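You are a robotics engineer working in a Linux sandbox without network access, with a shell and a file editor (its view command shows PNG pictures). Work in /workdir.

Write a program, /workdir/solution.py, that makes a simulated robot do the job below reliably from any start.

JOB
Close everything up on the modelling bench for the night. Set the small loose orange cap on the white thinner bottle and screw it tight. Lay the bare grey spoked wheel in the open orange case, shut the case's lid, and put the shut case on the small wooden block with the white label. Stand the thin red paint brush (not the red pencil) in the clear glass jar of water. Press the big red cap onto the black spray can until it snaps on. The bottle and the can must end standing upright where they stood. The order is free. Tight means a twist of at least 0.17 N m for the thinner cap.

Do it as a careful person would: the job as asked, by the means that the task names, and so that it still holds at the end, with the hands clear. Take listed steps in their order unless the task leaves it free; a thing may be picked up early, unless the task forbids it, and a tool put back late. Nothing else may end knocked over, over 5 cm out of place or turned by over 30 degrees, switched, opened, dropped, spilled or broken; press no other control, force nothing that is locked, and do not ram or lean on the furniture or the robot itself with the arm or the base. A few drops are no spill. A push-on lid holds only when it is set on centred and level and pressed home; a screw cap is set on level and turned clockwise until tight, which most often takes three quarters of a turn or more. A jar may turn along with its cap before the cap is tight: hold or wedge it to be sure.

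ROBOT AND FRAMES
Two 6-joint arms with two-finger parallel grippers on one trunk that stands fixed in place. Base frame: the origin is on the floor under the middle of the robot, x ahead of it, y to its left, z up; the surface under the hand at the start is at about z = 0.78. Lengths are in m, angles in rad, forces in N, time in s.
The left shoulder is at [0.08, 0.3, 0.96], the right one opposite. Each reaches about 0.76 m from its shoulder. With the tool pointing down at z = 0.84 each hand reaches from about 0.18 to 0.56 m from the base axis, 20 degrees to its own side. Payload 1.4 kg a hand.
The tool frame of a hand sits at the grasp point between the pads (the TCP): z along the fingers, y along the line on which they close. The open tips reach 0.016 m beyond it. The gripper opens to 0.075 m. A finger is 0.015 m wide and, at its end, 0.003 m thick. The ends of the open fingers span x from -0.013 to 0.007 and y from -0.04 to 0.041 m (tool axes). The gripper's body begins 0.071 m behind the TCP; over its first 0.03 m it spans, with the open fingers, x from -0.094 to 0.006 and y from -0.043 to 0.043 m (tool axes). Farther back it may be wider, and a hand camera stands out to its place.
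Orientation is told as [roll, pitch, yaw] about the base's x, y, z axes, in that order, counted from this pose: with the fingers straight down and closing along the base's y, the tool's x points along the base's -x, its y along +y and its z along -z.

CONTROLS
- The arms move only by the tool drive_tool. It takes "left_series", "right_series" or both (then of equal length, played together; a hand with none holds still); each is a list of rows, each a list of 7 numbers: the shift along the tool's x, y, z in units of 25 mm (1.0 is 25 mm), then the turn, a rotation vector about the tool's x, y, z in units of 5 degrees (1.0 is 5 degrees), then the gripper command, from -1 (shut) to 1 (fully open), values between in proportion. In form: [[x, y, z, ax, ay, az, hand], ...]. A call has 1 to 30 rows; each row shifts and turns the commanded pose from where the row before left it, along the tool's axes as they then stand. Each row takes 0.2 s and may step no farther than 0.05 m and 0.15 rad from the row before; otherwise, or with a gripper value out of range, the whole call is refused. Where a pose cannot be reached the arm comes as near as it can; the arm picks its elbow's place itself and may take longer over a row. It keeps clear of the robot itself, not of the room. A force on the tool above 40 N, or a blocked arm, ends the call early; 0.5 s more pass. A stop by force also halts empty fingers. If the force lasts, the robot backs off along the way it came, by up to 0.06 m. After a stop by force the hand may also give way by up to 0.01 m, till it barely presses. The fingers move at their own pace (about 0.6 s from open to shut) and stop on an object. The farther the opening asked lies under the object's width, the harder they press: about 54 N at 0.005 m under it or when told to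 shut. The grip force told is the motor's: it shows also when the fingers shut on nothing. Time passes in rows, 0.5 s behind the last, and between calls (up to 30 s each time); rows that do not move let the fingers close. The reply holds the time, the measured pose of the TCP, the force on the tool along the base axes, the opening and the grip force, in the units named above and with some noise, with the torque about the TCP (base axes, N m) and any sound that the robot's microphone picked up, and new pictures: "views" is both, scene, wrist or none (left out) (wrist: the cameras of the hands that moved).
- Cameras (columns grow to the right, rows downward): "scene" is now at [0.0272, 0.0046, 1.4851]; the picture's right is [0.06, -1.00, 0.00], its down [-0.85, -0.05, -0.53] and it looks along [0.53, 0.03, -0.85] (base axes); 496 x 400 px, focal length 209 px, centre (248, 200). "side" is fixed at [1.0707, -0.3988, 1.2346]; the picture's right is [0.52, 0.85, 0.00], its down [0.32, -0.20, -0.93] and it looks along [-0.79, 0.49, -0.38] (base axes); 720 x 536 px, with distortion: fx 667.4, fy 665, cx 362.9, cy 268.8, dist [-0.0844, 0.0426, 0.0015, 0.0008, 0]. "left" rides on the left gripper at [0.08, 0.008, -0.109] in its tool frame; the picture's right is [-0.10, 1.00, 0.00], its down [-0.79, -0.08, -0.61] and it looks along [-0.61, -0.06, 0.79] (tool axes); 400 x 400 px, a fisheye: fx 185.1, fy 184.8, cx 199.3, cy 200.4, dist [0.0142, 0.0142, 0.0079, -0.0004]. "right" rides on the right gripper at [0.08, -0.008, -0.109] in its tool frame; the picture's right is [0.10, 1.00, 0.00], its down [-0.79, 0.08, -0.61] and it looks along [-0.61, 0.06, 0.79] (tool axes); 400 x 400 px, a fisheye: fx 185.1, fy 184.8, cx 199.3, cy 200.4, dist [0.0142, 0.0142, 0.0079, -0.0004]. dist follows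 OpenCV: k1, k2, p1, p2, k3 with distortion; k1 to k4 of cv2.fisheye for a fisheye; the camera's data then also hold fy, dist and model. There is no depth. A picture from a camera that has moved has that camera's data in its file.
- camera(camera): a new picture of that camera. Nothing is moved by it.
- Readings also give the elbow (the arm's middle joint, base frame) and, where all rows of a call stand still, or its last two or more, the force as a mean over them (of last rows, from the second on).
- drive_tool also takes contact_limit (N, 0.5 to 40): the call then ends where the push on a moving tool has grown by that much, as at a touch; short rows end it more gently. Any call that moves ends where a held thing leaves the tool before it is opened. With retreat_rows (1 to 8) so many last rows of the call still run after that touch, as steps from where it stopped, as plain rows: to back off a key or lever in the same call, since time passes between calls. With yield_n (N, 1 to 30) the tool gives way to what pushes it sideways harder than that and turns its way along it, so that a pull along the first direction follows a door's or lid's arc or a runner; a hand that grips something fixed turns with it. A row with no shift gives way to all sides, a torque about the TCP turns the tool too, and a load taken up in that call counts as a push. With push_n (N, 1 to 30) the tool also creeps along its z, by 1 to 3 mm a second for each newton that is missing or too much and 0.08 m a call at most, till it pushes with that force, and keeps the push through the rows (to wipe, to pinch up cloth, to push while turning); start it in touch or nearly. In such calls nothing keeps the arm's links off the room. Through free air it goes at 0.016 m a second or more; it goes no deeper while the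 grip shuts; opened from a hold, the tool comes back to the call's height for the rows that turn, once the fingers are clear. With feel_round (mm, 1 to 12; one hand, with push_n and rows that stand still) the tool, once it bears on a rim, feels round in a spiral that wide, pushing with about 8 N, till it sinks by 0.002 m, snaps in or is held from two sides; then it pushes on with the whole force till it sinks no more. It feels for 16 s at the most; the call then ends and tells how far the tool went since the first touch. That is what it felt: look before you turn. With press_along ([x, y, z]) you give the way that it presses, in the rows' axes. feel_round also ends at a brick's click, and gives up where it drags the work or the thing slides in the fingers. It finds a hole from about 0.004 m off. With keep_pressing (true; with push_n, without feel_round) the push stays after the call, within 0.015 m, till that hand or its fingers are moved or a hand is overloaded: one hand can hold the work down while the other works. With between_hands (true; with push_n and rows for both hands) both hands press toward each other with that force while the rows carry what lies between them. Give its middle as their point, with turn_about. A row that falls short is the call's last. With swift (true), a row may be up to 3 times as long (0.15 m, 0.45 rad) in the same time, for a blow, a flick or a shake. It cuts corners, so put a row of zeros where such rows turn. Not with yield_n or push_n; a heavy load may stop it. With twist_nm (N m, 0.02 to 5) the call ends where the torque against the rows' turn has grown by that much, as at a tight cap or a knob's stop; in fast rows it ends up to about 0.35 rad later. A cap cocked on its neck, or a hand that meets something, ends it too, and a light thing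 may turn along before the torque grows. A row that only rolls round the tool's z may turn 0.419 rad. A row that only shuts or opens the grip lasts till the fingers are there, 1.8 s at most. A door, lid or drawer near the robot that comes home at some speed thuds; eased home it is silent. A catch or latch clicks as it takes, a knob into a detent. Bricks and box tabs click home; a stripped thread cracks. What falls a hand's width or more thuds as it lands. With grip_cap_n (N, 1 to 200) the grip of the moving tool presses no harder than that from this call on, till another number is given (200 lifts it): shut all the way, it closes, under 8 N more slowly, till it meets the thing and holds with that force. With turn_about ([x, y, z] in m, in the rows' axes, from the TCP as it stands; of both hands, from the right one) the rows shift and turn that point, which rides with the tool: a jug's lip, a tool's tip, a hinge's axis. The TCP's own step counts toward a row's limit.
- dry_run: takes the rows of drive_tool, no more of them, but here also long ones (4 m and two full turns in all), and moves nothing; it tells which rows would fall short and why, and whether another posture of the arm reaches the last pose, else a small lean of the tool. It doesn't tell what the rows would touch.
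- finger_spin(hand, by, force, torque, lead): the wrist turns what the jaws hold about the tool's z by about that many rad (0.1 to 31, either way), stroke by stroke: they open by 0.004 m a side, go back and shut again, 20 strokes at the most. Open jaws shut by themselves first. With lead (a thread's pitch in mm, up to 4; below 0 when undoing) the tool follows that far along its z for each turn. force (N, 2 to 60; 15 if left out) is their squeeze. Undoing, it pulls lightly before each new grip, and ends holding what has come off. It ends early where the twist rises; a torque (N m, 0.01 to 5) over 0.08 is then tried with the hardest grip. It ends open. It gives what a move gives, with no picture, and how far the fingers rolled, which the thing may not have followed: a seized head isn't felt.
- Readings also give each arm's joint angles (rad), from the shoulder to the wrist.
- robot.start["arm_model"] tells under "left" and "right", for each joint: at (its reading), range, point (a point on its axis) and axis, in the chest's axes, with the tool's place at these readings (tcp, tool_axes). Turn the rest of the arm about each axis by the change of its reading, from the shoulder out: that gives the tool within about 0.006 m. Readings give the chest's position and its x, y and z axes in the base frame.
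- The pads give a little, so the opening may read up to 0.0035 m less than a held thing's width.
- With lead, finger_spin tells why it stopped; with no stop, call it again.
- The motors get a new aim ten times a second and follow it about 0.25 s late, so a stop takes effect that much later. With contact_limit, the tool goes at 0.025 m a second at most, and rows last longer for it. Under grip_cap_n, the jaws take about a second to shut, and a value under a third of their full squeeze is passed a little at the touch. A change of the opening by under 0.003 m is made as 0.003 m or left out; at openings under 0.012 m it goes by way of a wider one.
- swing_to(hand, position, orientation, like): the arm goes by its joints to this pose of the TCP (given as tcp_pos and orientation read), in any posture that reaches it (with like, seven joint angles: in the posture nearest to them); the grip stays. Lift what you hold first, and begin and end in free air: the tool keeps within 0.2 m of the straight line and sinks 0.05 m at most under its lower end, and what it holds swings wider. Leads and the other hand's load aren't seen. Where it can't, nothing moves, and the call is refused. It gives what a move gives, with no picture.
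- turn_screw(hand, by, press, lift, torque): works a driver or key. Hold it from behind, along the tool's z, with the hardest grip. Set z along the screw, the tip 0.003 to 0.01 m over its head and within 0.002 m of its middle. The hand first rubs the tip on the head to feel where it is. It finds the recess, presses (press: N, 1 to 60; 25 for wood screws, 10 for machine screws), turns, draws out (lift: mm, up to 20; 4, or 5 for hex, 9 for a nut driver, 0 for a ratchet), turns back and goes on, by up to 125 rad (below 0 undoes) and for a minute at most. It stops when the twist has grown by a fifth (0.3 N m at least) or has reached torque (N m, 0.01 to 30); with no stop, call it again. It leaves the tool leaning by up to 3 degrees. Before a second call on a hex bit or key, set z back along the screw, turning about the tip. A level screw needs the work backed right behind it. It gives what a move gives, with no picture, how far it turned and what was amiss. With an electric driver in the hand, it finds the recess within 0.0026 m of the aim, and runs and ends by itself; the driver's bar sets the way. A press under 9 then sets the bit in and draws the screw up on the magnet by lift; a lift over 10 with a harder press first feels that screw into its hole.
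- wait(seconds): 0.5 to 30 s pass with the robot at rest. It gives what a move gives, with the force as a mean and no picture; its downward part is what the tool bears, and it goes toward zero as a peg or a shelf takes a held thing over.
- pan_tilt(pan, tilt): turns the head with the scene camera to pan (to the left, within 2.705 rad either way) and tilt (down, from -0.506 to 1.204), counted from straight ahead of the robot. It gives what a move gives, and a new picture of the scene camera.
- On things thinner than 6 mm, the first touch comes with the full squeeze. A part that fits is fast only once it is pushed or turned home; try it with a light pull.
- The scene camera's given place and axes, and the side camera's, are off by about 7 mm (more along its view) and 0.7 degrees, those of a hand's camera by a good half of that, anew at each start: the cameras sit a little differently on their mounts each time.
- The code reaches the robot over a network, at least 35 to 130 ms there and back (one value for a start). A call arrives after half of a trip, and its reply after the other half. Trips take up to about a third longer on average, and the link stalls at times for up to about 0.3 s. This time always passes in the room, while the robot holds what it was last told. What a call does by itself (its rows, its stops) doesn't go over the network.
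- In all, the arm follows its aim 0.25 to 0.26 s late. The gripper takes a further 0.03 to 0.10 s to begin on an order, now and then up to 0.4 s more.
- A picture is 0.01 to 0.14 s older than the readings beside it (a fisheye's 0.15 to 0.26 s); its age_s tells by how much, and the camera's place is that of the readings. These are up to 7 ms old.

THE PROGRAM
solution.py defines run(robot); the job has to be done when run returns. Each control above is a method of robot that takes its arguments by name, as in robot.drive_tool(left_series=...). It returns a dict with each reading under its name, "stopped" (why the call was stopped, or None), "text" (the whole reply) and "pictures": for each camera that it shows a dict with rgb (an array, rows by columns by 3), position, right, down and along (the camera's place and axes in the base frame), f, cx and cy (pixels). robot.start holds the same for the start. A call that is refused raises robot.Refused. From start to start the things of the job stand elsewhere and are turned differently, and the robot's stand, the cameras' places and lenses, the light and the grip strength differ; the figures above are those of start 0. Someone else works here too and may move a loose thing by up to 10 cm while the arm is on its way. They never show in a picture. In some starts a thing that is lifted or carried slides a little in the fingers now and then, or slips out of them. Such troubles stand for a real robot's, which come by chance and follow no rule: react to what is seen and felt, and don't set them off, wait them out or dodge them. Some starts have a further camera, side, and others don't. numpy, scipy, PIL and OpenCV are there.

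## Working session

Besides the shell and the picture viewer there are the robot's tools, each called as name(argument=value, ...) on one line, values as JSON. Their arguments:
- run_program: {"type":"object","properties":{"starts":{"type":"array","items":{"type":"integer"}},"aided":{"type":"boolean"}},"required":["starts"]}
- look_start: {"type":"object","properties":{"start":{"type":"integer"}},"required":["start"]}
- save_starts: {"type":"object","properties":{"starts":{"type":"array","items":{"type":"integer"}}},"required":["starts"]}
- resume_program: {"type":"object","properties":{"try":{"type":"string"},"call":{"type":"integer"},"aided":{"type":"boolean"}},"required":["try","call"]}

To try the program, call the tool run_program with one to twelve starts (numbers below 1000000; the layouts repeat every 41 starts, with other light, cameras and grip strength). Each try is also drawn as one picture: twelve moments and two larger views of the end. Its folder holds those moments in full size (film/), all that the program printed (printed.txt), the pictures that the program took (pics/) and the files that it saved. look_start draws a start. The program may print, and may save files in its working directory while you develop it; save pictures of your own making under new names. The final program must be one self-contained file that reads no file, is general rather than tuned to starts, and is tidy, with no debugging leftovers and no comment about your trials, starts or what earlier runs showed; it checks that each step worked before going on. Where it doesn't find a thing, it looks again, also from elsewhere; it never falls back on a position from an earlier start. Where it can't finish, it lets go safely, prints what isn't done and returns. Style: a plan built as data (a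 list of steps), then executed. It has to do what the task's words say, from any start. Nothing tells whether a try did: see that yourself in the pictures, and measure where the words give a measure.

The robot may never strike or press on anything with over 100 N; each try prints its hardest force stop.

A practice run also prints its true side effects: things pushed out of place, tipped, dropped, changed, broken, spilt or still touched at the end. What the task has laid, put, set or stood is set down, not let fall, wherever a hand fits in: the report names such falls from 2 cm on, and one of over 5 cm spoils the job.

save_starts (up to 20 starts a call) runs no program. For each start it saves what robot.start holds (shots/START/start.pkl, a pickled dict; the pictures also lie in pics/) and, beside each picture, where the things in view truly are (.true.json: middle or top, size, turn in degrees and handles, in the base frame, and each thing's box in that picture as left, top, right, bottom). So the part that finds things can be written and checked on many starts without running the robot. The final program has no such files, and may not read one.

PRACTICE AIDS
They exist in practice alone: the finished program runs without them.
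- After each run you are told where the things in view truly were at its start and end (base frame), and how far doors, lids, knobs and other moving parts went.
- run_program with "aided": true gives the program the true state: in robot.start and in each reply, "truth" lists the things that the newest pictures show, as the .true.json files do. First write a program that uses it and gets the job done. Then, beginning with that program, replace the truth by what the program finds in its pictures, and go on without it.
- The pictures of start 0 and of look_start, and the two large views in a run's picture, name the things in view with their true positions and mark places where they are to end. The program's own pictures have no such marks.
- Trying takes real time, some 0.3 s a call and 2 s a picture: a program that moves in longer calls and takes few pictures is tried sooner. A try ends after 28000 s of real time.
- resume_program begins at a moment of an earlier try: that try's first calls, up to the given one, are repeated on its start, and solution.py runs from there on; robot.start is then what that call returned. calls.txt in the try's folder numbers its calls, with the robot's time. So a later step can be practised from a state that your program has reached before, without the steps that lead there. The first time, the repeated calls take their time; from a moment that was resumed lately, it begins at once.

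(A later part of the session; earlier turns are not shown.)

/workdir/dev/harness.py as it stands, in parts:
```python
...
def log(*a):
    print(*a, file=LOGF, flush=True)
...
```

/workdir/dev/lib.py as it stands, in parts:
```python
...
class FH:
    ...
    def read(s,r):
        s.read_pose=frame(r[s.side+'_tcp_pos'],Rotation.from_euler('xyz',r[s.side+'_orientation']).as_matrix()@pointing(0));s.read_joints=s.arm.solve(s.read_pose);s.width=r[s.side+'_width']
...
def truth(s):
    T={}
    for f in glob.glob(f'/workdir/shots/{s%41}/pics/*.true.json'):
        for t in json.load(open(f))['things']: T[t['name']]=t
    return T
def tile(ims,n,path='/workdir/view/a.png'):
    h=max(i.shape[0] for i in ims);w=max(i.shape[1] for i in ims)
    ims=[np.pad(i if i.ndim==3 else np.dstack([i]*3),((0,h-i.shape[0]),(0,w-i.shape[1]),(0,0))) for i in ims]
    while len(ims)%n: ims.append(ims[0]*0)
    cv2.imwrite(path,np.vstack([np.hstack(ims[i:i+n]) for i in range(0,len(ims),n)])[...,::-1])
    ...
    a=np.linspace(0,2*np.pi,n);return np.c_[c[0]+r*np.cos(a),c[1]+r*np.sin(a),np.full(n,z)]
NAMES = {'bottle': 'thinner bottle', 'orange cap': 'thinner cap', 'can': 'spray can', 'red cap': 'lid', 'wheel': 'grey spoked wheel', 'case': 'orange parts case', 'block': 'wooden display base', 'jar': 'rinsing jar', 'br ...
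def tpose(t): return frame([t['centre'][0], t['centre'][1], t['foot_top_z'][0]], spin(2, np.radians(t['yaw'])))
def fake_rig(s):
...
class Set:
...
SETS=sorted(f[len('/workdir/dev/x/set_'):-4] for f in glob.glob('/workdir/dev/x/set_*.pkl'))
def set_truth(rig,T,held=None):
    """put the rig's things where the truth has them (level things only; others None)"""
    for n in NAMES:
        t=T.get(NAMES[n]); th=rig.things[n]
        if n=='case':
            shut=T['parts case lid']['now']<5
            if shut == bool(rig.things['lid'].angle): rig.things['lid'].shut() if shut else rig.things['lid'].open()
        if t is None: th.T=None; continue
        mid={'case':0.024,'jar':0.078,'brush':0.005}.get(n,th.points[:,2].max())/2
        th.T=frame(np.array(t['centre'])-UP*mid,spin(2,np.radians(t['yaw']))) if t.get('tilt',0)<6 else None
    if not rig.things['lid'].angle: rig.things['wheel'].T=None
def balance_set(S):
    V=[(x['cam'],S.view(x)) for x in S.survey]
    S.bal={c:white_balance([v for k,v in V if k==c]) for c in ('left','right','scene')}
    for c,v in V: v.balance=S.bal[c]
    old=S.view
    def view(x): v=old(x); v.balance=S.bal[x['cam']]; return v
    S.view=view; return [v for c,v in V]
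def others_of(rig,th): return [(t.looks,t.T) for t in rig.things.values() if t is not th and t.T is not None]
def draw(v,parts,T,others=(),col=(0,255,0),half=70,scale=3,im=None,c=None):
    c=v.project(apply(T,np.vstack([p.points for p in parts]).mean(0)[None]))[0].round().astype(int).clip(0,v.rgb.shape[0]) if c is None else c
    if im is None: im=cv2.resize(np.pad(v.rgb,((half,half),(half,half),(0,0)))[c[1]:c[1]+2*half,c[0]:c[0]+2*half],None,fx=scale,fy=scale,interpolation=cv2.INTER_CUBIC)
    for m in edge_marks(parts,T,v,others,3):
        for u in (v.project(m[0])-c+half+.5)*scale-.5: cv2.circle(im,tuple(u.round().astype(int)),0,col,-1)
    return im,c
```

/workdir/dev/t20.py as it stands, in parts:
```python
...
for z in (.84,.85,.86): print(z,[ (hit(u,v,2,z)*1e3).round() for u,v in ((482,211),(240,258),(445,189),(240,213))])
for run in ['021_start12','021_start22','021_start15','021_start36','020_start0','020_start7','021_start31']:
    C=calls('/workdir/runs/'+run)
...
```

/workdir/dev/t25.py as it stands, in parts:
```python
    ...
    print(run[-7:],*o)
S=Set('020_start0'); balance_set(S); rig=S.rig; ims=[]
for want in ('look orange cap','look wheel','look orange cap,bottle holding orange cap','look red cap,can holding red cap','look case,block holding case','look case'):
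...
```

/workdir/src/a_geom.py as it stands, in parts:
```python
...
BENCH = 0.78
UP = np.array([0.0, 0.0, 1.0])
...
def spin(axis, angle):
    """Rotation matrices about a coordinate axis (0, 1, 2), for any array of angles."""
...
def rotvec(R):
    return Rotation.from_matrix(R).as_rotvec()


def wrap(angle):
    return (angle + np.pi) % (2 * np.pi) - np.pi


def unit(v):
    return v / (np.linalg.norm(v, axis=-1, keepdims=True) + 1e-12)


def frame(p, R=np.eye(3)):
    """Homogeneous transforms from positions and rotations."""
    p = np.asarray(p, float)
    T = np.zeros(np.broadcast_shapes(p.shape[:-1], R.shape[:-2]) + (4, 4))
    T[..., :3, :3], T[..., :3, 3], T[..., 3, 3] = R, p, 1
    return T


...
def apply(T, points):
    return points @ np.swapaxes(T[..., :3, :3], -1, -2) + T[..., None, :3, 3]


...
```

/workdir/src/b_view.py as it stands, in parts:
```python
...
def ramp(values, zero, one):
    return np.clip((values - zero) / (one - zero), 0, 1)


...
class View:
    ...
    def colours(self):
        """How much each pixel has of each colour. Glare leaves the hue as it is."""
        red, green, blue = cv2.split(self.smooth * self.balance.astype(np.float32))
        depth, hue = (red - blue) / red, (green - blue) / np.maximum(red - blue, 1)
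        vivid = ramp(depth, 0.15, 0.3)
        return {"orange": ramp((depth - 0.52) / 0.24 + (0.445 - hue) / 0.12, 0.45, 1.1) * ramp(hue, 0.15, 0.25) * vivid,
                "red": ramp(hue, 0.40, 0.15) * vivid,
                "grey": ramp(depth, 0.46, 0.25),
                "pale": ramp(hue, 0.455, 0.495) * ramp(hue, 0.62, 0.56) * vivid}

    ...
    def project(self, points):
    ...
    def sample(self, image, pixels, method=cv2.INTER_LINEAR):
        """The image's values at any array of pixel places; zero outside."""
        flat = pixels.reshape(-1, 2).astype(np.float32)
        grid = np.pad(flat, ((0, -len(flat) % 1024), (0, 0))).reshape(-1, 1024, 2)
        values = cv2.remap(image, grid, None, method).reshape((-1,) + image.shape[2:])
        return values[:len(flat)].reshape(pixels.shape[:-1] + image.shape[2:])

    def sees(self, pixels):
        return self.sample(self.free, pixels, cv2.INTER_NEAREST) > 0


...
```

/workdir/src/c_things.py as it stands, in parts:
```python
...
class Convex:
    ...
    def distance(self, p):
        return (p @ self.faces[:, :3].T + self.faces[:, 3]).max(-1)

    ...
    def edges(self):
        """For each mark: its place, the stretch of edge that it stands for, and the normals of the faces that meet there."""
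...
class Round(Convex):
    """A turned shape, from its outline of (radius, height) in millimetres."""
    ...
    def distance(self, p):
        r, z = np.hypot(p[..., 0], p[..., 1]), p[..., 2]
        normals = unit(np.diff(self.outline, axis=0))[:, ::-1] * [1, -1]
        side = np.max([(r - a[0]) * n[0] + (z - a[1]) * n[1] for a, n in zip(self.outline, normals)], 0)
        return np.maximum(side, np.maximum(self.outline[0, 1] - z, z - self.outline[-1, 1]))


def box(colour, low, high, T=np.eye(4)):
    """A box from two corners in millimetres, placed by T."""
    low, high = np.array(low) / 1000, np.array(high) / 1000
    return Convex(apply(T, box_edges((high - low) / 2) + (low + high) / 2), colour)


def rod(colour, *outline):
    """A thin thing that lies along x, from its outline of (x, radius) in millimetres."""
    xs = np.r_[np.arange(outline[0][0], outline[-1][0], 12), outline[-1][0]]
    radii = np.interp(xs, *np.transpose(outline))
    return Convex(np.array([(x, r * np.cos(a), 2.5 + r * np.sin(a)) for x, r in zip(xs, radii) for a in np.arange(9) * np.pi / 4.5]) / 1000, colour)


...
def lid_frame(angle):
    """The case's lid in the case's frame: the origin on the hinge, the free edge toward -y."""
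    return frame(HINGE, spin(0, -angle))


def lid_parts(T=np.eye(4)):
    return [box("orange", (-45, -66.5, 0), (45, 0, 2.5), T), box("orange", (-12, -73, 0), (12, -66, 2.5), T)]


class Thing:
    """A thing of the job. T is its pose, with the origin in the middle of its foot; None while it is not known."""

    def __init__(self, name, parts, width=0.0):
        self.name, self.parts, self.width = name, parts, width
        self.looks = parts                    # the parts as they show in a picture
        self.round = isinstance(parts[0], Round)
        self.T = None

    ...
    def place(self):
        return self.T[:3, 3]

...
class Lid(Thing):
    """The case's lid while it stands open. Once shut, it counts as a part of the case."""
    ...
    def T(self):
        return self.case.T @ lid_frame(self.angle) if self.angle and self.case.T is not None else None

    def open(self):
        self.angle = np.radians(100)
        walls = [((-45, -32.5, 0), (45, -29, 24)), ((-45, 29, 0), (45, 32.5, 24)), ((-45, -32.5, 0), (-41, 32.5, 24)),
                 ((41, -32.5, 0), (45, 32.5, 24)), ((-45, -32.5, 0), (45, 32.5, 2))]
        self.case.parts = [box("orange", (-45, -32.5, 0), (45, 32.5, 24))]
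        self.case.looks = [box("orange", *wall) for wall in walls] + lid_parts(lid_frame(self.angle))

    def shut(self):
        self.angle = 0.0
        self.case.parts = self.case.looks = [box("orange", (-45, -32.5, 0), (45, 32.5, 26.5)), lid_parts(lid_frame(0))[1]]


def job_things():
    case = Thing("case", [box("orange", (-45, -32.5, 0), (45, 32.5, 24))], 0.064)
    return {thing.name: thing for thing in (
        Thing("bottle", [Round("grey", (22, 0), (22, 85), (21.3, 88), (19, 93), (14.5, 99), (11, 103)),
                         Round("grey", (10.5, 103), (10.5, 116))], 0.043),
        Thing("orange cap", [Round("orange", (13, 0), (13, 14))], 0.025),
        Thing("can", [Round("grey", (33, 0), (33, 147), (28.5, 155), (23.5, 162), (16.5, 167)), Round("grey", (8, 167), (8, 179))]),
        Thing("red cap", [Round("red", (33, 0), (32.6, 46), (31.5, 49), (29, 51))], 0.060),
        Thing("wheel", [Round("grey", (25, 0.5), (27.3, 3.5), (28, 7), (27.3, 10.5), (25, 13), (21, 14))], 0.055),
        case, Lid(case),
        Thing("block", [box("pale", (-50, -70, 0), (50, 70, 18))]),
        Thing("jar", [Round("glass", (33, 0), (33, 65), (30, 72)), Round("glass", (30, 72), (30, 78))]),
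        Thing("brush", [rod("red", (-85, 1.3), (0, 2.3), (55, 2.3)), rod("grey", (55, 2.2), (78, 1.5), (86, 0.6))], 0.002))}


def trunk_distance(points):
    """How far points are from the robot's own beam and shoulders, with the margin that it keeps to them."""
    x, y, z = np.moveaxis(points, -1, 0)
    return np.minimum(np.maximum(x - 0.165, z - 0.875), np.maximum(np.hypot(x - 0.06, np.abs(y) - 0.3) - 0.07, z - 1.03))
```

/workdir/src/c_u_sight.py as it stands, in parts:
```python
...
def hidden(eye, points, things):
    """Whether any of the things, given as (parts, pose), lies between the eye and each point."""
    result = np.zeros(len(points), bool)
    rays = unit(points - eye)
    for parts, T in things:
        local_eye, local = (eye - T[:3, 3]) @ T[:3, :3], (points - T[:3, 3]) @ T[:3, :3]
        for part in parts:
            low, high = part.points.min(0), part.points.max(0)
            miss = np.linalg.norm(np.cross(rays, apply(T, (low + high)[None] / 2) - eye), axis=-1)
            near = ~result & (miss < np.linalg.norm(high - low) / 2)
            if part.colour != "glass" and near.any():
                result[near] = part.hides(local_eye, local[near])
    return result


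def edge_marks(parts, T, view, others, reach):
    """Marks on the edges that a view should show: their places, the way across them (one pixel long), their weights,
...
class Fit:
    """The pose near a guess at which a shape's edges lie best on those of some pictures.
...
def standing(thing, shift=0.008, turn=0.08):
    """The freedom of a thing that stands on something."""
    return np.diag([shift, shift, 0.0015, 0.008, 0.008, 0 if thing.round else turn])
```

```bash
cd /workdir; python3 - <<'E'
def sub(f,a,b):
    s=open(f).read(); assert a in s,(f,a); open(f,'w').write(s.replace(a,b))
C='src/c_things.py'
sub(C,'(13, 0), (13, 14)','(12.7, 0), (12.7, 14)')
sub(C,'(33, 0), (32.6, 46), (31.5, 49), (29, 51)','(32.6, 0), (32.1, 46), (31, 49), (28.5, 51)')
sub(C,'(25, 0.5), (27.3, 3.5), (28, 7), (27.3, 10.5), (25, 13), (21, 14)','(24.7, 0.5), (27, 3.5), (27.7, 7), (27, 10.5), (24.7, 13), (21, 14)')
E
cat >> src/c_u_sight.py <<'E'


# ---------------------------------------------------------------- finding things

CELL = 0.003
AREA = np.array([[0.17, -0.52], [0.82, 0.55]])


class Plan:
    """What some pictures show together at any height over a part of the bench."""

    def __init__(self, views, area=AREA):
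        self.views, self.maps = views, {}
        self.grid = np.stack(np.meshgrid(*[np.arange(a, b, CELL) for a, b in area.T], [BENCH], indexing="ij"), -1)[:, :, 0]

    def layer(self, height):
        """The mean of each colour, and of the squared slopes of the brightness, over the views."""
        if height not in self.maps:
            points, sums, total = self.grid + UP * height, 0, 0
            for view in self.views:
                pixels = view.project(points)
                weight = (view.sees(pixels) / (((points - view.eye) ** 2).sum(-1) + 0.04)).astype(np.float32)
                grey = np.log(view.sample(view.smooth, pixels).sum(-1) + 10)
                dx, dy = np.gradient(grey)
                size = dx * dx + dy * dy + 0.03 ** 2
                layers = [view.sample(image, pixels) for image in view.colours.values()] + [(dx * dx - dy * dy) / size, 2 * dx * dy / size]
                sums, total = sums + np.array(layers) * weight, total + weight
            self.maps[height] = dict(zip([*self.views[0].colours, "xx", "xy"], sums / (total + 0.5)))
        return self.maps[height]

    def response(self, parts, yaw):
        """How well the shape fits at each place: its colour inside of it and not around it, or for glass its round edges."""
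        points = np.concatenate([part.points for part in parts])
        half = int((np.linalg.norm(points[:, :2], axis=1).max() + 0.016) / CELL)
        x, y = np.mgrid[-half:half + 1, -half:half + 1] * CELL
        top, score = points[:, 2].max(), 0
        if parts[0].colour == "glass":
            for height, radius in ((0.003, 0.032), (0.038, 0.031), (top, 0.029)):
                ring, angle = np.exp(-((np.hypot(x, y) - radius) / 0.003) ** 2), 2 * np.arctan2(y, x)
                for key, wave in (("xx", np.cos(angle)), ("xy", np.sin(angle))):
                    score = score + cv2.filter2D(self.layer(height)[key], -1, ring * wave / ring.sum())
            return score
        heights = [0.003] if top < 0.006 else [0.012] if top < 0.03 else [h for h in (0.012, 0.038, 0.078, 0.135) if h < top]
        for height in heights:
            gaps = np.array([part.distance(np.stack([x, y, 0 * x + height], -1) @ spin(2, yaw)) for part in parts])
            around = (gaps.min(0) > 0.004) & (gaps.min(0) < 0.015)
            for colour in {part.colour for part in parts}:
                inside = ramp(gaps[[part.colour == colour for part in parts]].min(0), 0.002, -0.001)
                if inside.any():
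                    share = inside.sum() / ramp(gaps.min(0), 0.002, -0.001).sum()
                    score = score + cv2.filter2D(self.layer(height)[colour], -1, share * (inside / inside.sum() - 0.8 * around / around.sum()))
        return score / len(heights)

    def guesses(self, thing, others, count):
        """The likeliest poses of a thing on the bench, apart from where other things stand."""
        yaws = [0.0] if thing.round else np.radians(np.arange(0, 360, 4 if thing.width == 0.002 else 10))
        scores = np.array([self.response(thing.bulk, yaw) for yaw in yaws])
        for other in others:
            scores[:, other.distance(self.grid + UP * 0.01) < 0] -= 1
        result = []
        for _ in range(count):
            k, i, j = np.unravel_index(scores.argmax(), scores.shape)
            result.append((frame(self.grid[i, j], spin(2, yaws[k])), scores[k, i, j]))
            scores[np.abs(wrap(np.subtract(yaws, yaws[k]))) < 0.4, max(i - 6, 0):i + 7, max(j - 6, 0):j + 7] = -9
        return result
E
python3 - <<'E'
def sub(f,a,b):
    s=open(f).read(); assert a in s,(f,a); open(f,'w').write(s.replace(a,b))
C='/workdir/src/c_things.py'
sub(C,'        self.looks = parts                    # the parts as they show in a picture\n','        self.looks = self.bulk = parts        # its shape as it shows from near, and from afar\n')
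sub(C,'''        self.case.looks = [box("orange", *wall)''','''        self.case.bulk = self.case.parts + lid_parts(lid_frame(self.angle))
        self.case.looks = [box("orange", *wall)''')
sub(C,'self.case.parts = self.case.looks = [','self.case.parts = self.case.looks = self.case.bulk = [')
E
cat > dev/t27.py <<'E'
exec(open('/workdir/dev/lib.py').read())
# global finder on survey views
for run in SETS[int(sys.argv[1]):int(sys.argv[2])]:
    S=Set(run); V=balance_set(S); rig=S.rig; set_truth(rig,S.truth); t0=time.time(); P=Plan(V); o=[]
    for n in NAMES:
        th=rig.things[n]; G=P.guesses(th,[],4)
        ok=[k for k,(T,s) in enumerate(G) if np.linalg.norm(T[:2,3]-th.place[:2])<.015 and (th.round or abs(wrap((2 if n=='block' else 1)*rotvec(T[:3,:3]@th.T[:3,:3].T)[2]))<.4)]
        wrong=[s for k,(T,s) in enumerate(G) if k not in ok]
        o.append('%s %s %.2f/%.2f'%(n[:3],ok[0] if ok else 'X',G[ok[0]][1] if ok else 0,wrong[0] if wrong else 0))
    print(run[-7:],*o,'%.0fs'%(time.time()-t0),sep='|')
E
(python3 dev/t27.py 0 5 > /tmp/a.txt &  python3 dev/t27.py 5 10 > /tmp/b.txt; wait); cat /tmp/a.txt /tmp/b.txt
```

```text
_start0|bot 0 0.57/0.43|ora 0 0.72/0.52|can X 0.00/0.37|red 0 0.53/0.39|whe 0 0.84/0.54|cas 0 0.50/0.44|blo 0 0.45/0.39|jar 0 0.83/0.79|bru 1 0.43/0.44|3s
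_start7|bot 2 0.38/0.40|ora 0 0.83/0.54|can X 0.00/0.36|red 0 0.54/0.44|whe 0 0.93/0.54|cas 0 0.46/0.40|blo 0 0.39/0.36|jar 1 0.79/0.98|bru 1 0.43/0.44|3s
start12|bot 2 0.38/0.42|ora 0 0.84/0.53|can 1 0.38/0.38|red 0 0.59/0.48|whe 0 0.61/0.54|cas 0 0.53/0.41|blo 0 0.49/0.48|jar 0 0.91/0.76|bru X 0.00/0.44|3s
start15|bot 3 0.41/0.59|ora 0 0.75/0.47|can 3 0.33/0.39|red 0 0.67/0.46|whe 0 0.94/0.67|cas 0 0.45/0.41|blo 0 0.48/0.38|jar 1 0.76/0.90|bru X 0.00/0.41|3s
start18|bot 0 0.60/0.45|ora 0 0.88/0.53|can 3 0.33/0.38|red 0 0.58/0.49|whe 0 0.82/0.60|cas 0 0.53/0.40|blo 0 0.59/0.54|jar 2 0.73/0.81|bru X 0.00/0.43|3s
start22|bot 0 0.69/0.48|ora 0 0.78/0.51|can X 0.00/0.44|red 0 0.53/0.46|whe 0 0.91/0.67|cas 0 0.50/0.40|blo 0 0.38/0.35|jar 1 0.83/0.83|bru X 0.00/0.41|3s
start29|bot X 0.00/0.46|ora 0 0.87/0.50|can 2 0.34/0.39|red 0 0.67/0.49|whe 0 0.91/0.59|cas 0 0.48/0.38|blo 0 0.58/0.55|jar 0 0.89/0.82|bru X 0.00/0.41|3s
start31|bot 0 0.65/0.42|ora 0 0.85/0.52|can X 0.00/0.40|red 0 0.50/0.40|whe 0 0.91/0.59|cas 0 0.47/0.40|blo 0 0.58/0.55|jar X 0.00/0.77|bru X 0.00/0.44|3s
start36|bot 1 0.43/0.56|ora 0 0.88/0.53|can X 0.00/0.39|red 3 0.13/0.16|whe 0 0.94/0.58|cas 0 0.51/0.44|blo 2 0.57/0.58|jar 0 0.89/0.86|bru 1 0.22/0.23|3s
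_start6|bot 1 0.47/0.48|ora 0 0.85/0.48|can X 0.00/0.33|red 0 0.55/0.46|whe 0 0.95/0.58|cas 0 0.49/0.43|blo X 0.00/0.30|jar 1 0.77/0.84|bru X 0.00/0.42|3s
```

```bash
cd /workdir; python3 - <<'E'
def sub(f,a,b):
    s=open(f).read(); assert a in s,(f,a); open(f,'w').write(s.replace(a,b))
C='src/c_things.py'; B='src/b_view.py'; U='src/c_u_sight.py'
sub(B,'''                "grey": ramp(depth, 0.46, 0.25),
''','''                "grey": ramp(depth, 0.42, 0.22),
                "dull": ramp(depth, 0.48, 0.33) * ramp(depth, 0.0, 0.1),
''')
sub(C,'Round("grey", (22','Round("dull", (22'); sub(C,'Round("grey", (10.5','Round("dull", (10.5'); sub(C,'Round("grey", (33','Round("dull", (33'); sub(C,'Round("grey", (8,','Round("dull", (8,')
sub(U,'''    """What some pictures show together at any height over a part of the bench."""

    def __init__(self, views, area=AREA):
        self.views, self.maps = views, {}
''','''    """What some pictures show together at any height over a part of the bench, past the things that are known."""

    def __init__(self, views, known, area=AREA):
        self.views, self.known, self.maps, self.free = views, known, {}, [view.free.copy() for view in views]
        for view, free in zip(views, self.free):
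            for thing in known:
                for part in thing.bulk:
                    if part.colour != "glass":
                        outline = cv2.convexHull(view.project(apply(thing.T, part.points)).round().astype(np.int32))
                        cv2.fillConvexPoly(free, outline, 0)
                        cv2.polylines(free, [outline], True, 0, 3)
''')
sub(U,'''            for view in self.views:
                pixels = view.project(points)
                weight = (view.sees(pixels) /''','''            for view, free in zip(self.views, self.free):
                pixels = view.project(points)
                weight = (view.sample(free, pixels, cv2.INTER_NEAREST) /''')
sub(U,'def guesses(self, thing, others, count):','def guesses(self, thing, count):')
sub(U,'''        for other in others:
            scores[:, other.distance(self.grid + UP * 0.01) < 0] -= 1
''','''        for other in self.known:
            scores[:, other.distance(self.grid + UP * 0.01) < 0.008] -= 1
''')
E
cat > dev/t27.py <<'E'
exec(open('/workdir/dev/lib.py').read())
# global finder on survey views, the others being known
for run in SETS[int(sys.argv[1]):int(sys.argv[2])]:
    S=Set(run); V=balance_set(S); rig=S.rig; set_truth(rig,S.truth); t0=time.time(); o=[]
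    for n in sys.argv[3].split(','):
        th=rig.things[n]; known=[t for t in rig.things.values() if t is not th and t.looks]; oth=others_of(rig,th)
        G=[]
        for T,s in Plan(V,known).guesses(th,6):
            f=Fit(th.looks,T,standing(th,.006),V,oth)
            G.append((np.linalg.norm(f.T[:2,3]-th.place[:2])<.012 and (th.round or abs(wrap((2 if n=='block' else 1)*rotvec(f.T[:3,:3]@th.T[:3,:3].T)[2]))<.3),s,f.support,np.linalg.norm(f.T[:2,3]-th.place[:2])*1e3))
        ok=[k for k,g in enumerate(G) if g[0]]; W=[g for g in G if not g[0]] or [(0,0,0)]
        o.append('%s %s %.2f/%.2f %.2f/%.2f e%.0f'%(n[:3],ok[0] if ok else 'X',G[ok[0]][1] if ok else 0,W[0][1],G[ok[0]][2] if ok else 0,max(w[2] for w in W),G[ok[0]][3] if ok else 0))
    print(run[-2:],*o,'%.0fs'%(time.time()-t0),sep='|')
E
A="bottle,can,block,jar,brush"; (python3 dev/t27.py 0 5 $A > /tmp/a.txt &  python3 dev/t27.py 5 10 $A > /tmp/b.txt; wait); cat /tmp/a.txt /tmp/b.txt
```

```text
t0|bot 0 0.59/0.48 0.67/0.27 e2|can 0 0.32/0.32 0.44/0.32 e1|blo 0 0.45/0.39 0.42/0.31 e2|jar 0 0.88/0.66 0.56/0.53 e0|bru 0 0.42/0.37 0.55/0.50 e3|10s
t7|bot 3 0.37/0.40 0.50/0.25 e2|can X 0.00/0.34 0.00/0.21 e0|blo 0 0.44/0.42 0.44/0.32 e3|jar 0 0.79/0.68 0.57/0.53 e2|bru 0 0.48/0.42 0.50/0.48 e3|10s
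12|bot 1 0.38/0.40 0.50/0.36 e3|can 0 0.36/0.35 0.52/0.23 e2|blo 0 0.53/0.49 0.51/0.35 e2|jar 0 0.95/0.76 0.48/0.54 e2|bru 0 0.33/0.29 0.51/0.46 e3|10s
15|bot 0 0.50/0.45 0.55/0.31 e1|can 2 0.35/0.38 0.55/0.31 e2|blo 0 0.57/0.49 0.49/0.36 e1|jar 0 0.78/0.70 0.47/0.54 e1|bru 0 0.29/0.27 0.49/0.44 e3|10s
18|bot 0 0.62/0.40 0.69/0.35 e3|can 1 0.34/0.35 0.48/0.27 e2|blo 0 0.59/0.54 0.45/0.34 e3|jar 0 0.73/0.68 0.54/0.55 e3|bru 0 0.25/0.21 0.45/0.42 e1|10s
22|bot 0 0.71/0.42 0.68/0.30 e2|can X 0.00/0.35 0.00/0.25 e0|blo 0 0.41/0.38 0.42/0.29 e2|jar 0 0.83/0.69 0.51/0.52 e2|bru 0 0.21/0.19 0.42/0.42 e5|10s
29|bot 3 0.40/0.44 0.50/0.31 e3|can 0 0.40/0.39 0.60/0.32 e0|blo 0 0.65/0.59 0.51/0.42 e1|jar 0 0.89/0.70 0.49/0.54 e2|bru 0 0.36/0.32 0.56/0.52 e3|10s
31|bot 0 0.65/0.33 0.68/0.26 e3|can X 0.00/0.32 0.00/0.23 e0|blo 0 0.59/0.56 0.46/0.33 e2|jar 0 0.81/0.64 0.56/0.55 e1|bru 0 0.35/0.35 0.50/0.50 e1|10s
36|bot 0 0.44/0.39 0.60/0.27 e4|can 0 0.39/0.31 0.40/0.26 e5|blo 4 0.57/0.58 0.47/0.40 e2|jar 0 0.94/0.82 0.54/0.53 e2|bru 0 0.22/0.19 0.40/0.38 e2|10s
t6|bot 0 0.45/0.39 0.56/0.34 e2|can X 0.00/0.35 0.00/0.33 e0|blo X 0.00/0.31 0.00/0.22 e0|jar 0 0.77/0.71 0.50/0.54 e2|bru 0 0.28/0.27 0.48/0.46 e2|10s
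```

```bash
cd /workdir; python3 - <<'E'
def sub(f,a,b):
    s=open(f).read(); assert a in s,(f,a); open(f,'w').write(s.replace(a,b))
C='src/c_things.py'; U='src/c_u_sight.py'
s=open(U).read(); i=s.index('    def response('); j=s.index('    def guesses(')
s=s[:i]+'''    def response(self, thing, yaw):
        """How well a thing fits at each place: edges along its outline, and its colour inside but not around it."""
        half = int((max(np.linalg.norm(part.points[:, :2], axis=1).max() for part in thing.bulk) + 0.016) / CELL)
        x, y = np.mgrid[-half:half + 1, -half:half + 1] * CELL
        score = 0
        for height in np.array(thing.levels) / 1000:
            gaps = np.array([part.distance(np.stack([x, y, 0 * x + height], -1) @ spin(2, yaw)) for part in thing.bulk])
            whole, around = ramp(gaps.min(0), 0.002, -0.001), (gaps.min(0) > 0.004) & (gaps.min(0) < 0.015)
            dx, dy = np.gradient(cv2.GaussianBlur(whole, (0, 0), 0.7))
            size = (dx * dx + dy * dy).sum()
            kernels = {"xx": (dx * dx - dy * dy) / size, "xy": 2 * dx * dy / size} if thing.name != "brush" else {}
            for colour in {part.colour for part in thing.bulk} - {"glass"}:
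                inside = ramp(gaps[[part.colour == colour for part in thing.bulk]].min(0), 0.002, -0.001)
                kernels[colour] = (inside - 0.8 * around * inside.sum() / around.sum()) / whole.sum()
            score = score + sum(cv2.filter2D(self.layer(height)[key], -1, kernel) for key, kernel in kernels.items())
        return score / len(thing.levels)

'''+s[j:]
s=s.replace('self.response(thing.bulk, yaw)','self.response(thing, yaw)').replace('4 if thing.width == 0.002 else 10','4 if thing.name == "brush" else 10')
open(U,'w').write(s)
s=open(C).read(); i=s.index('def job_things'); j=s.index('def trunk_distance')
s=s[:i]+'''def job_things():
    case = Thing("case", [box("orange", (-45, -32.5, 0), (45, 32.5, 24))], (), 0.064)
    bottle = [Round("dull", (22, 0), (22, 85), (21.3, 88), (19, 93), (14.5, 99), (11, 103)), Round("dull", (10.5, 103), (10.5, 116))]
    can = [Round("dull", (33, 0), (33, 147), (28.5, 155), (23.5, 162), (16.5, 167)), Round("dull", (8, 167), (8, 179))]
    return {thing.name: thing for thing in (
        Thing("red cap", [Round("red", (32.6, 0), (32.1, 46), (31, 49), (28.5, 51))], (12, 45), 0.060),
        case, Lid(case),
        Thing("can", can, (12, 78, 110, 145)),
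        Thing("orange cap", [Round("orange", (12.7, 0), (12.7, 14))], (12,), 0.025),
        Thing("wheel", [Round("grey", (24.7, 0.5), (27, 3.5), (27.7, 7), (27, 10.5), (24.7, 13), (21, 14))], (8,), 0.055),
        Thing("bottle", bottle, (12, 45, 78, 110), 0.043),
        Thing("block", [box("pale", (-50, -70, 0), (50, 70, 18))], (17,)),
        Thing("brush", [rod("red", (-85, 1.3), (0, 2.3), (55, 2.3)), rod("grey", (55, 2.2), (78, 1.5), (86, 0.6))], (2.5,), 0.002),
        Thing("jar", [Round("glass", (33, 0), (33, 65), (30, 72)), Round("glass", (30, 72), (30, 78))], (3, 38, 77)))}


'''+s[j:]
open(C,'w').write(s)
sub(C,'''    def __init__(self, name, parts, width=0.0):
        self.name, self.parts, self.width = name, parts, width
''','''    def __init__(self, name, parts, levels, width=0.0):
        self.name, self.parts, self.width = name, parts, width
        self.levels = levels                  # heights in millimetres at which it is sought
''')
sub(C,'        self.angle = np.radians(100)\n','        self.angle, self.case.levels = np.radians(100), (12, 23, 78)\n')
sub(C,'        self.angle = 0.0\n','        self.angle, self.case.levels = 0.0, (12, 25)\n')
E
A="bottle,can,block,jar,case"; (python3 dev/t27.py 0 5 $A > /tmp/a.txt &  python3 dev/t27.py 5 10 $A > /tmp/b.txt; wait); cat /tmp/a.txt /tmp/b.txt
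```

```text
t0|bot 0 0.95/0.49 0.67/0.27 e2|can 0 0.55/0.42 0.44/0.32 e1|blo 0 0.97/0.71 0.42/0.31 e2|jar 0 0.27/0.19 0.56/0.55 e0|cas 0 0.95/0.68 0.69/0.53 e2|15s
t7|bot 0 0.52/0.38 0.50/0.26 e2|can 0 0.53/0.33 0.46/0.28 e1|blo 0 1.07/0.76 0.44/0.39 e3|jar 0 0.25/0.20 0.57/0.51 e2|cas 0 0.95/0.75 0.68/0.55 e2|15s
12|bot 0 0.56/0.39 0.50/0.36 e3|can 0 0.65/0.40 0.52/0.27 e2|blo 0 1.17/0.80 0.51/0.35 e2|jar 0 0.28/0.24 0.48/0.54 e2|cas 0 0.91/0.69 0.68/0.53 e2|15s
15|bot 0 0.70/0.48 0.55/0.32 e1|can 0 0.58/0.45 0.55/0.28 e2|blo 0 1.04/0.72 0.49/0.35 e1|jar 0 0.25/0.23 0.47/0.54 e1|cas 0 1.00/0.78 0.65/0.50 e3|16s
18|bot 0 0.95/0.42 0.69/0.31 e3|can 0 0.63/0.42 0.48/0.29 e2|blo 0 1.07/0.92 0.45/0.34 e3|jar 0 0.22/0.20 0.54/0.54 e3|cas 0 0.93/0.67 0.67/0.51 e1|16s
22|bot 0 1.13/0.45 0.68/0.31 e2|can 0 0.45/0.41 0.48/0.27 e2|blo 0 0.98/0.65 0.42/0.30 e2|jar 0 0.26/0.22 0.51/0.52 e2|cas 0 0.83/0.58 0.67/0.51 e2|15s
29|bot 0 0.60/0.49 0.50/0.33 e3|can 0 0.63/0.47 0.60/0.30 e0|blo 0 1.25/0.99 0.51/0.32 e1|jar 0 0.26/0.24 0.49/0.55 e2|cas 0 0.95/0.77 0.66/0.57 e3|15s
31|bot 0 0.95/0.36 0.68/0.28 e3|can 0 0.51/0.37 0.44/0.28 e2|blo 0 1.01/0.87 0.46/0.39 e2|jar 0 0.27/0.18 0.56/0.55 e1|cas 0 0.72/0.57 0.67/0.49 e1|16s
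36|bot 0 0.73/0.39 0.60/0.34 e4|can 0 0.52/0.35 0.44/0.24 e4|blo 0 1.05/0.92 0.47/0.40 e1|jar 0 0.30/0.25 0.54/0.54 e2|cas 0 0.91/0.77 0.67/0.51 e1|16s
t6|bot 0 0.65/0.40 0.56/0.34 e2|can 0 0.50/0.37 0.44/0.34 e1|blo 0 0.93/0.61 0.42/0.33 e5|jar 1 0.24/0.24 0.50/0.53 e2|cas 0 1.03/0.77 0.67/0.54 e2|17s
```

```bash
cd /workdir; cat > dev/t28.py <<'E'
exec(open('/workdir/dev/lib.py').read())
ims=[]
for run in ['020_start0','021_start6','021_start15']:
    S=Set(run); V=balance_set(S); rig=S.rig; set_truth(rig,S.truth); th=rig.things['jar']; oth=others_of(rig,th)
    L=[sum(m[2].sum() for m in edge_marks(th.looks,th.T,v,oth,3)) for v in V]
    print(np.sort(L)[::-1][:9].round())
    for k in np.argsort(L)[::-1][:4]:
        ims.append(draw(V[k],[],th.T,half=36,scale=4,c=V[k].project(th.place+UP*.04).round().astype(int))[0])
        if k==np.argmax(L): draw(V[k],th.looks,th.T,oth,half=36,scale=4,im=ims[-1],c=V[k].project(th.place+UP*.04).round().astype(int))
tile(ims,4)
E
python3 dev/t28.py
```

```text
[225. 210. 175. 156. 151. 150. 133. 125. 119.]
[218. 214. 204. 200. 193. 193. 184. 149. 148.]
[244. 234. 233. 229. 200. 188. 181. 159. 158.]
```

View /workdir/view/a.png

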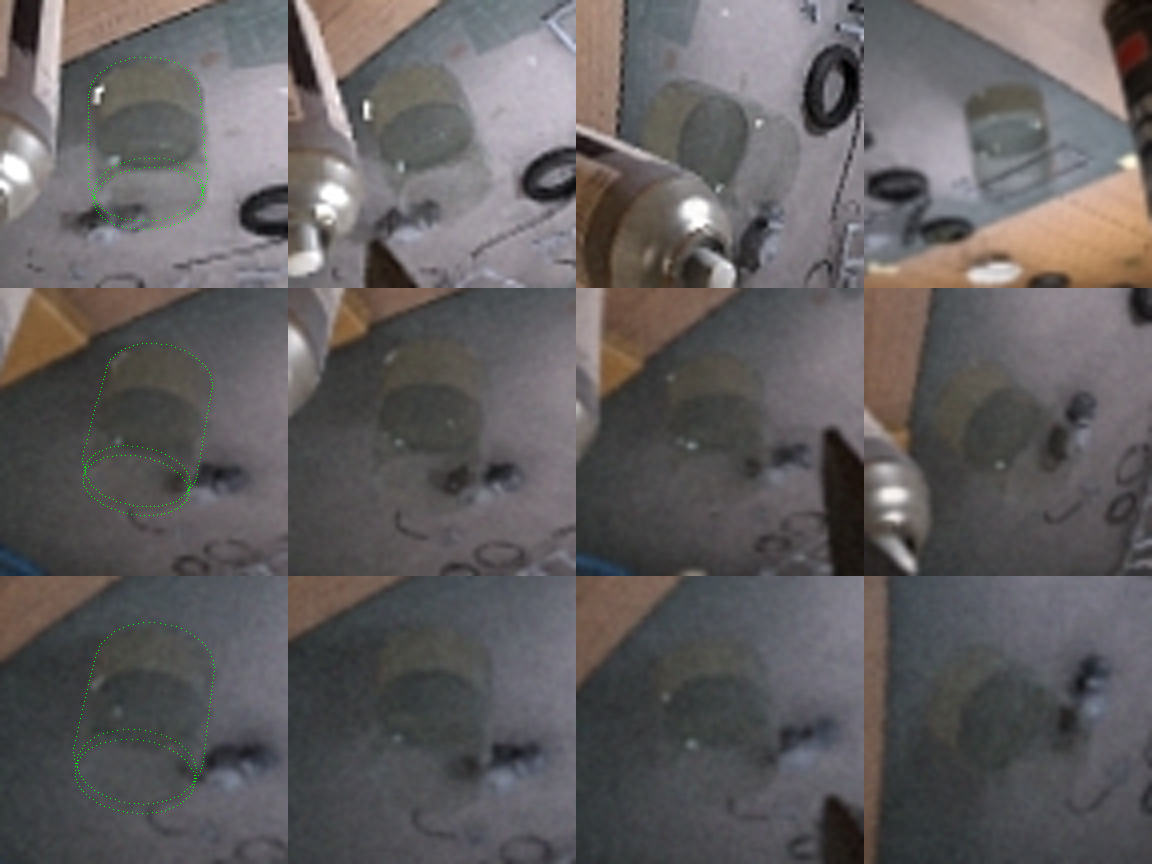

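```bash
cd /workdir; cat > dev/t29.py <<'E'
exec(open('/workdir/dev/lib.py').read())
W=Round("x",(30,3),(30,42)); D={'side':[],'top':[],'around':[],'mat':[]}; rng=np.random.default_rng(0)
for run in SETS:
    S=Set(run); V=balance_set(S); rig=S.rig; set_truth(rig,S.truth); th=rig.things['jar']; oth=others_of(rig,th)
    for v in V:
        if np.linalg.norm(v.eye-th.place)>.55 and v.hand: continue
        l=np.log(v.smooth*v.balance).astype(np.float32); F=np.dstack([l[...,0]-l[...,1],l[...,1]-l[...,2]])
        d=unit((v.eye-th.place)*[1,1,0]); A=np.arctan2(d[1],d[0])+rng.uniform(-1,1,30)
        for k,P in (('side',th.place+np.c_[.03*np.cos(A),.03*np.sin(A),rng.uniform(.01,.033,30)]),('top',ring(th.place,.015,th.place[2]+.04,30)),('around',ring(th.place,.045,th.place[2],30)),('mat',np.c_[rng.uniform(.64,.8,30),rng.uniform(-.2,.3,30),np.full(30,BENCH)])):
            uv=v.project(P); ok=v.sees(uv)&~hidden(v.eye,P,oth)
            if k in('around','mat'): ok&=~hidden(v.eye,P,[([W],th.T)])
            D[k].append(v.sample(F,uv)[ok])
ims=[]
for k,d in D.items():
    d=np.vstack(d); H=np.histogram2d(-d[:,1],d[:,0],bins=(70,70),range=((-.45,.25),(-.35,.35)))[0]; im=np.dstack([cv2.resize((255*(H/H.max())**.5).astype(np.uint8),None,fx=4,fy=4,interpolation=0)]*3)
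    for g in np.arange(-.3,.4,.1): im[:,int((g+.35)*400),0]=70+150*(abs(g)<.01); im[min(int((.45-g)*400),279),:,0]=70+150*(abs(g)<.01)
    cv2.putText(im,k,(3,12),0,.5,(0,255,0)); ims.append(im)
tile(ims,4)
# water level and radius from the edge support
res={}
for run in SETS[:6]:
    S=Set(run); V=balance_set(S); rig=S.rig; set_truth(rig,S.truth); th=rig.things['jar']; oth=others_of(rig,th)
    for r in (28,29.5,31,32.5):
        for h in (36,40,44,48): res.setdefault((r,h),[]).append(Fit([Round("x",(r,3),(r,h))],th.T,standing(th,.003)*[1,1,.3,1,1,1],V,oth).support)
print(sorted((round(np.mean(v),3),k) for k,v in res.items())[::-1][:6], [round(truth(s)['rinsing jar']['foot_top_z'][0],4) for s in (0,7,12,15,18,22)])
E
python3 dev/t29.py
```

```text
[(np.float64(0.635), (31, 36)), (np.float64(0.624), (32.5, 36)), (np.float64(0.613), (29.5, 36)), (np.float64(0.607), (31, 40)), (np.float64(0.598), (29.5, 40)), (np.float64(0.588), (32.5, 40))] [0.783, 0.783, 0.783, 0.783, 0.783, 0.783]
```

View /workdir/view/a.png

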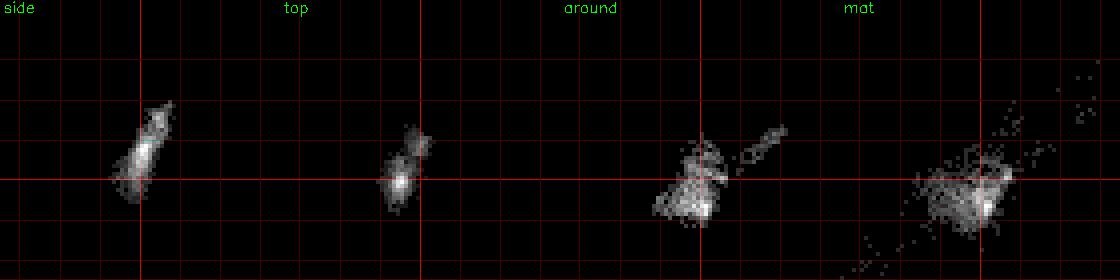

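```bash
cd /workdir; python3 - <<'E'
def sub(f,a,b):
    s=open(f).read(); assert a in s,(f,a); open(f,'w').write(s.replace(a,b))
C='src/c_things.py'; B='src/b_view.py'; U='src/c_u_sight.py'
sub(B,'''                "pale":''','''                "olive": ramp(green * green / red / blue, 0.9, 1.12),
                "pale":''')
sub(C,'''        Thing("jar", [Round("glass", (33, 0), (33, 65), (30, 72)), Round("glass", (30, 72), (30, 78))], (3, 38, 77)))}''','''        jar)}''')
sub(C,'''    return {thing.name: thing for thing in (''','''    jar = Thing("jar", [Round(None, (33, 0), (33, 65), (30, 78))], (8, 22, 36))
    jar.looks = jar.bulk = [Round("olive", (31, 4), (31, 37))]          # of the jar, only the water shows
    return {thing.name: thing for thing in (''')
sub(U,'part.colour != "glass" and near','part.colour != "olive" and near')
sub(U,'''                    if part.colour != "glass":
                        outline = cv2.convexHull(view.project(apply(thing.T, part.points)).round().astype(np.int32))
                        cv2.fillConvexPoly(free, outline, 0)
                        cv2.polylines(free, [outline], True, 0, 3)
''','''                    outline = cv2.convexHull(view.project(apply(thing.T, part.points)).round().astype(np.int32))
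                    cv2.fillConvexPoly(free, outline, 0)
                    cv2.polylines(free, [outline], True, 0, 3)
''')
sub(U,' - {"glass"}','')
sub('dev/lib.py',"th.T=frame(np.array(t['centre'])-UP*mid,","th.T=frame(np.array(t['centre'])-UP*mid,")
E
A="jar,brush,red cap,orange cap,wheel"; (python3 dev/t27.py 0 5 "$A" > /tmp/a.txt &  python3 dev/t27.py 5 10 "$A" > /tmp/b.txt; wait); cat /tmp/a.txt /tmp/b.txt
```

```text
t0|jar 0 0.57/0.43 0.48/0.32 e1|bru 0 0.41/0.37 0.55/0.50 e3|red 0 0.96/0.37 0.92/0.27 e0|ora 0 1.13/0.53 0.77/0.26 e2|whe 0 1.74/0.80 0.90/0.47 e2|6s
t7|jar 0 0.58/0.44 0.47/0.30 e1|bru 0 0.48/0.42 0.50/0.48 e3|red 0 0.94/0.39 0.91/0.25 e1|ora 0 1.26/0.53 0.83/0.50 e2|whe 0 1.64/0.82 0.91/0.48 e3|7s
12|jar 0 0.61/0.36 0.47/0.34 e3|bru 0 0.33/0.29 0.51/0.46 e3|red 0 0.96/0.37 0.89/0.23 e1|ora 0 1.26/0.59 0.79/0.34 e3|whe 0 1.65/0.89 0.87/0.52 e3|6s
15|jar 0 0.61/0.51 0.45/0.37 e1|bru 0 0.28/0.26 0.49/0.44 e3|red 0 1.08/0.45 0.89/0.37 e1|ora 0 1.35/0.81 0.82/0.53 e1|whe 0 1.71/0.88 0.93/0.51 e2|6s
18|jar 0 0.62/0.39 0.49/0.40 e2|bru 0 0.24/0.21 0.45/0.42 e1|red 0 0.92/0.39 0.87/0.23 e2|ora 0 1.19/0.59 0.78/0.39 e1|whe 0 1.66/0.83 0.90/0.51 e1|7s
22|jar 0 0.60/0.46 0.47/0.33 e3|bru 0 0.21/0.19 0.42/0.42 e5|red 0 1.01/0.35 0.89/0.23 e2|ora 0 1.24/0.54 0.77/0.26 e2|whe 0 1.61/0.87 0.87/0.51 e2|7s
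29|jar 0 0.64/0.52 0.48/0.37 e2|bru 0 0.36/0.32 0.56/0.52 e3|red 0 1.10/0.43 0.92/0.37 e2|ora 0 1.22/0.82 0.82/0.48 e3|whe 0 1.72/0.87 0.93/0.53 e4|7s
31|jar 0 0.60/0.36 0.49/0.35 e1|bru 0 0.35/0.35 0.50/0.50 e1|red 0 0.88/0.35 0.92/0.25 e1|ora 0 1.19/0.45 0.82/0.26 e2|whe 0 1.66/0.79 0.89/0.47 e1|6s
36|jar 0 0.61/0.41 0.47/0.37 e1|bru 0 0.22/0.19 0.40/0.38 e2|red 0 1.03/0.38 0.87/0.24 e3|ora 0 1.19/0.48 0.81/0.24 e2|whe 0 1.67/0.83 0.89/0.47 e2|6s
t6|jar 0 0.55/0.42 0.44/0.45 e3|bru 0 0.27/0.27 0.48/0.46 e2|red 0 0.99/0.36 0.91/0.24 e1|ora 0 1.25/0.49 0.79/0.40 e3|whe 0 1.64/0.89 0.90/0.51 e2|7s
```

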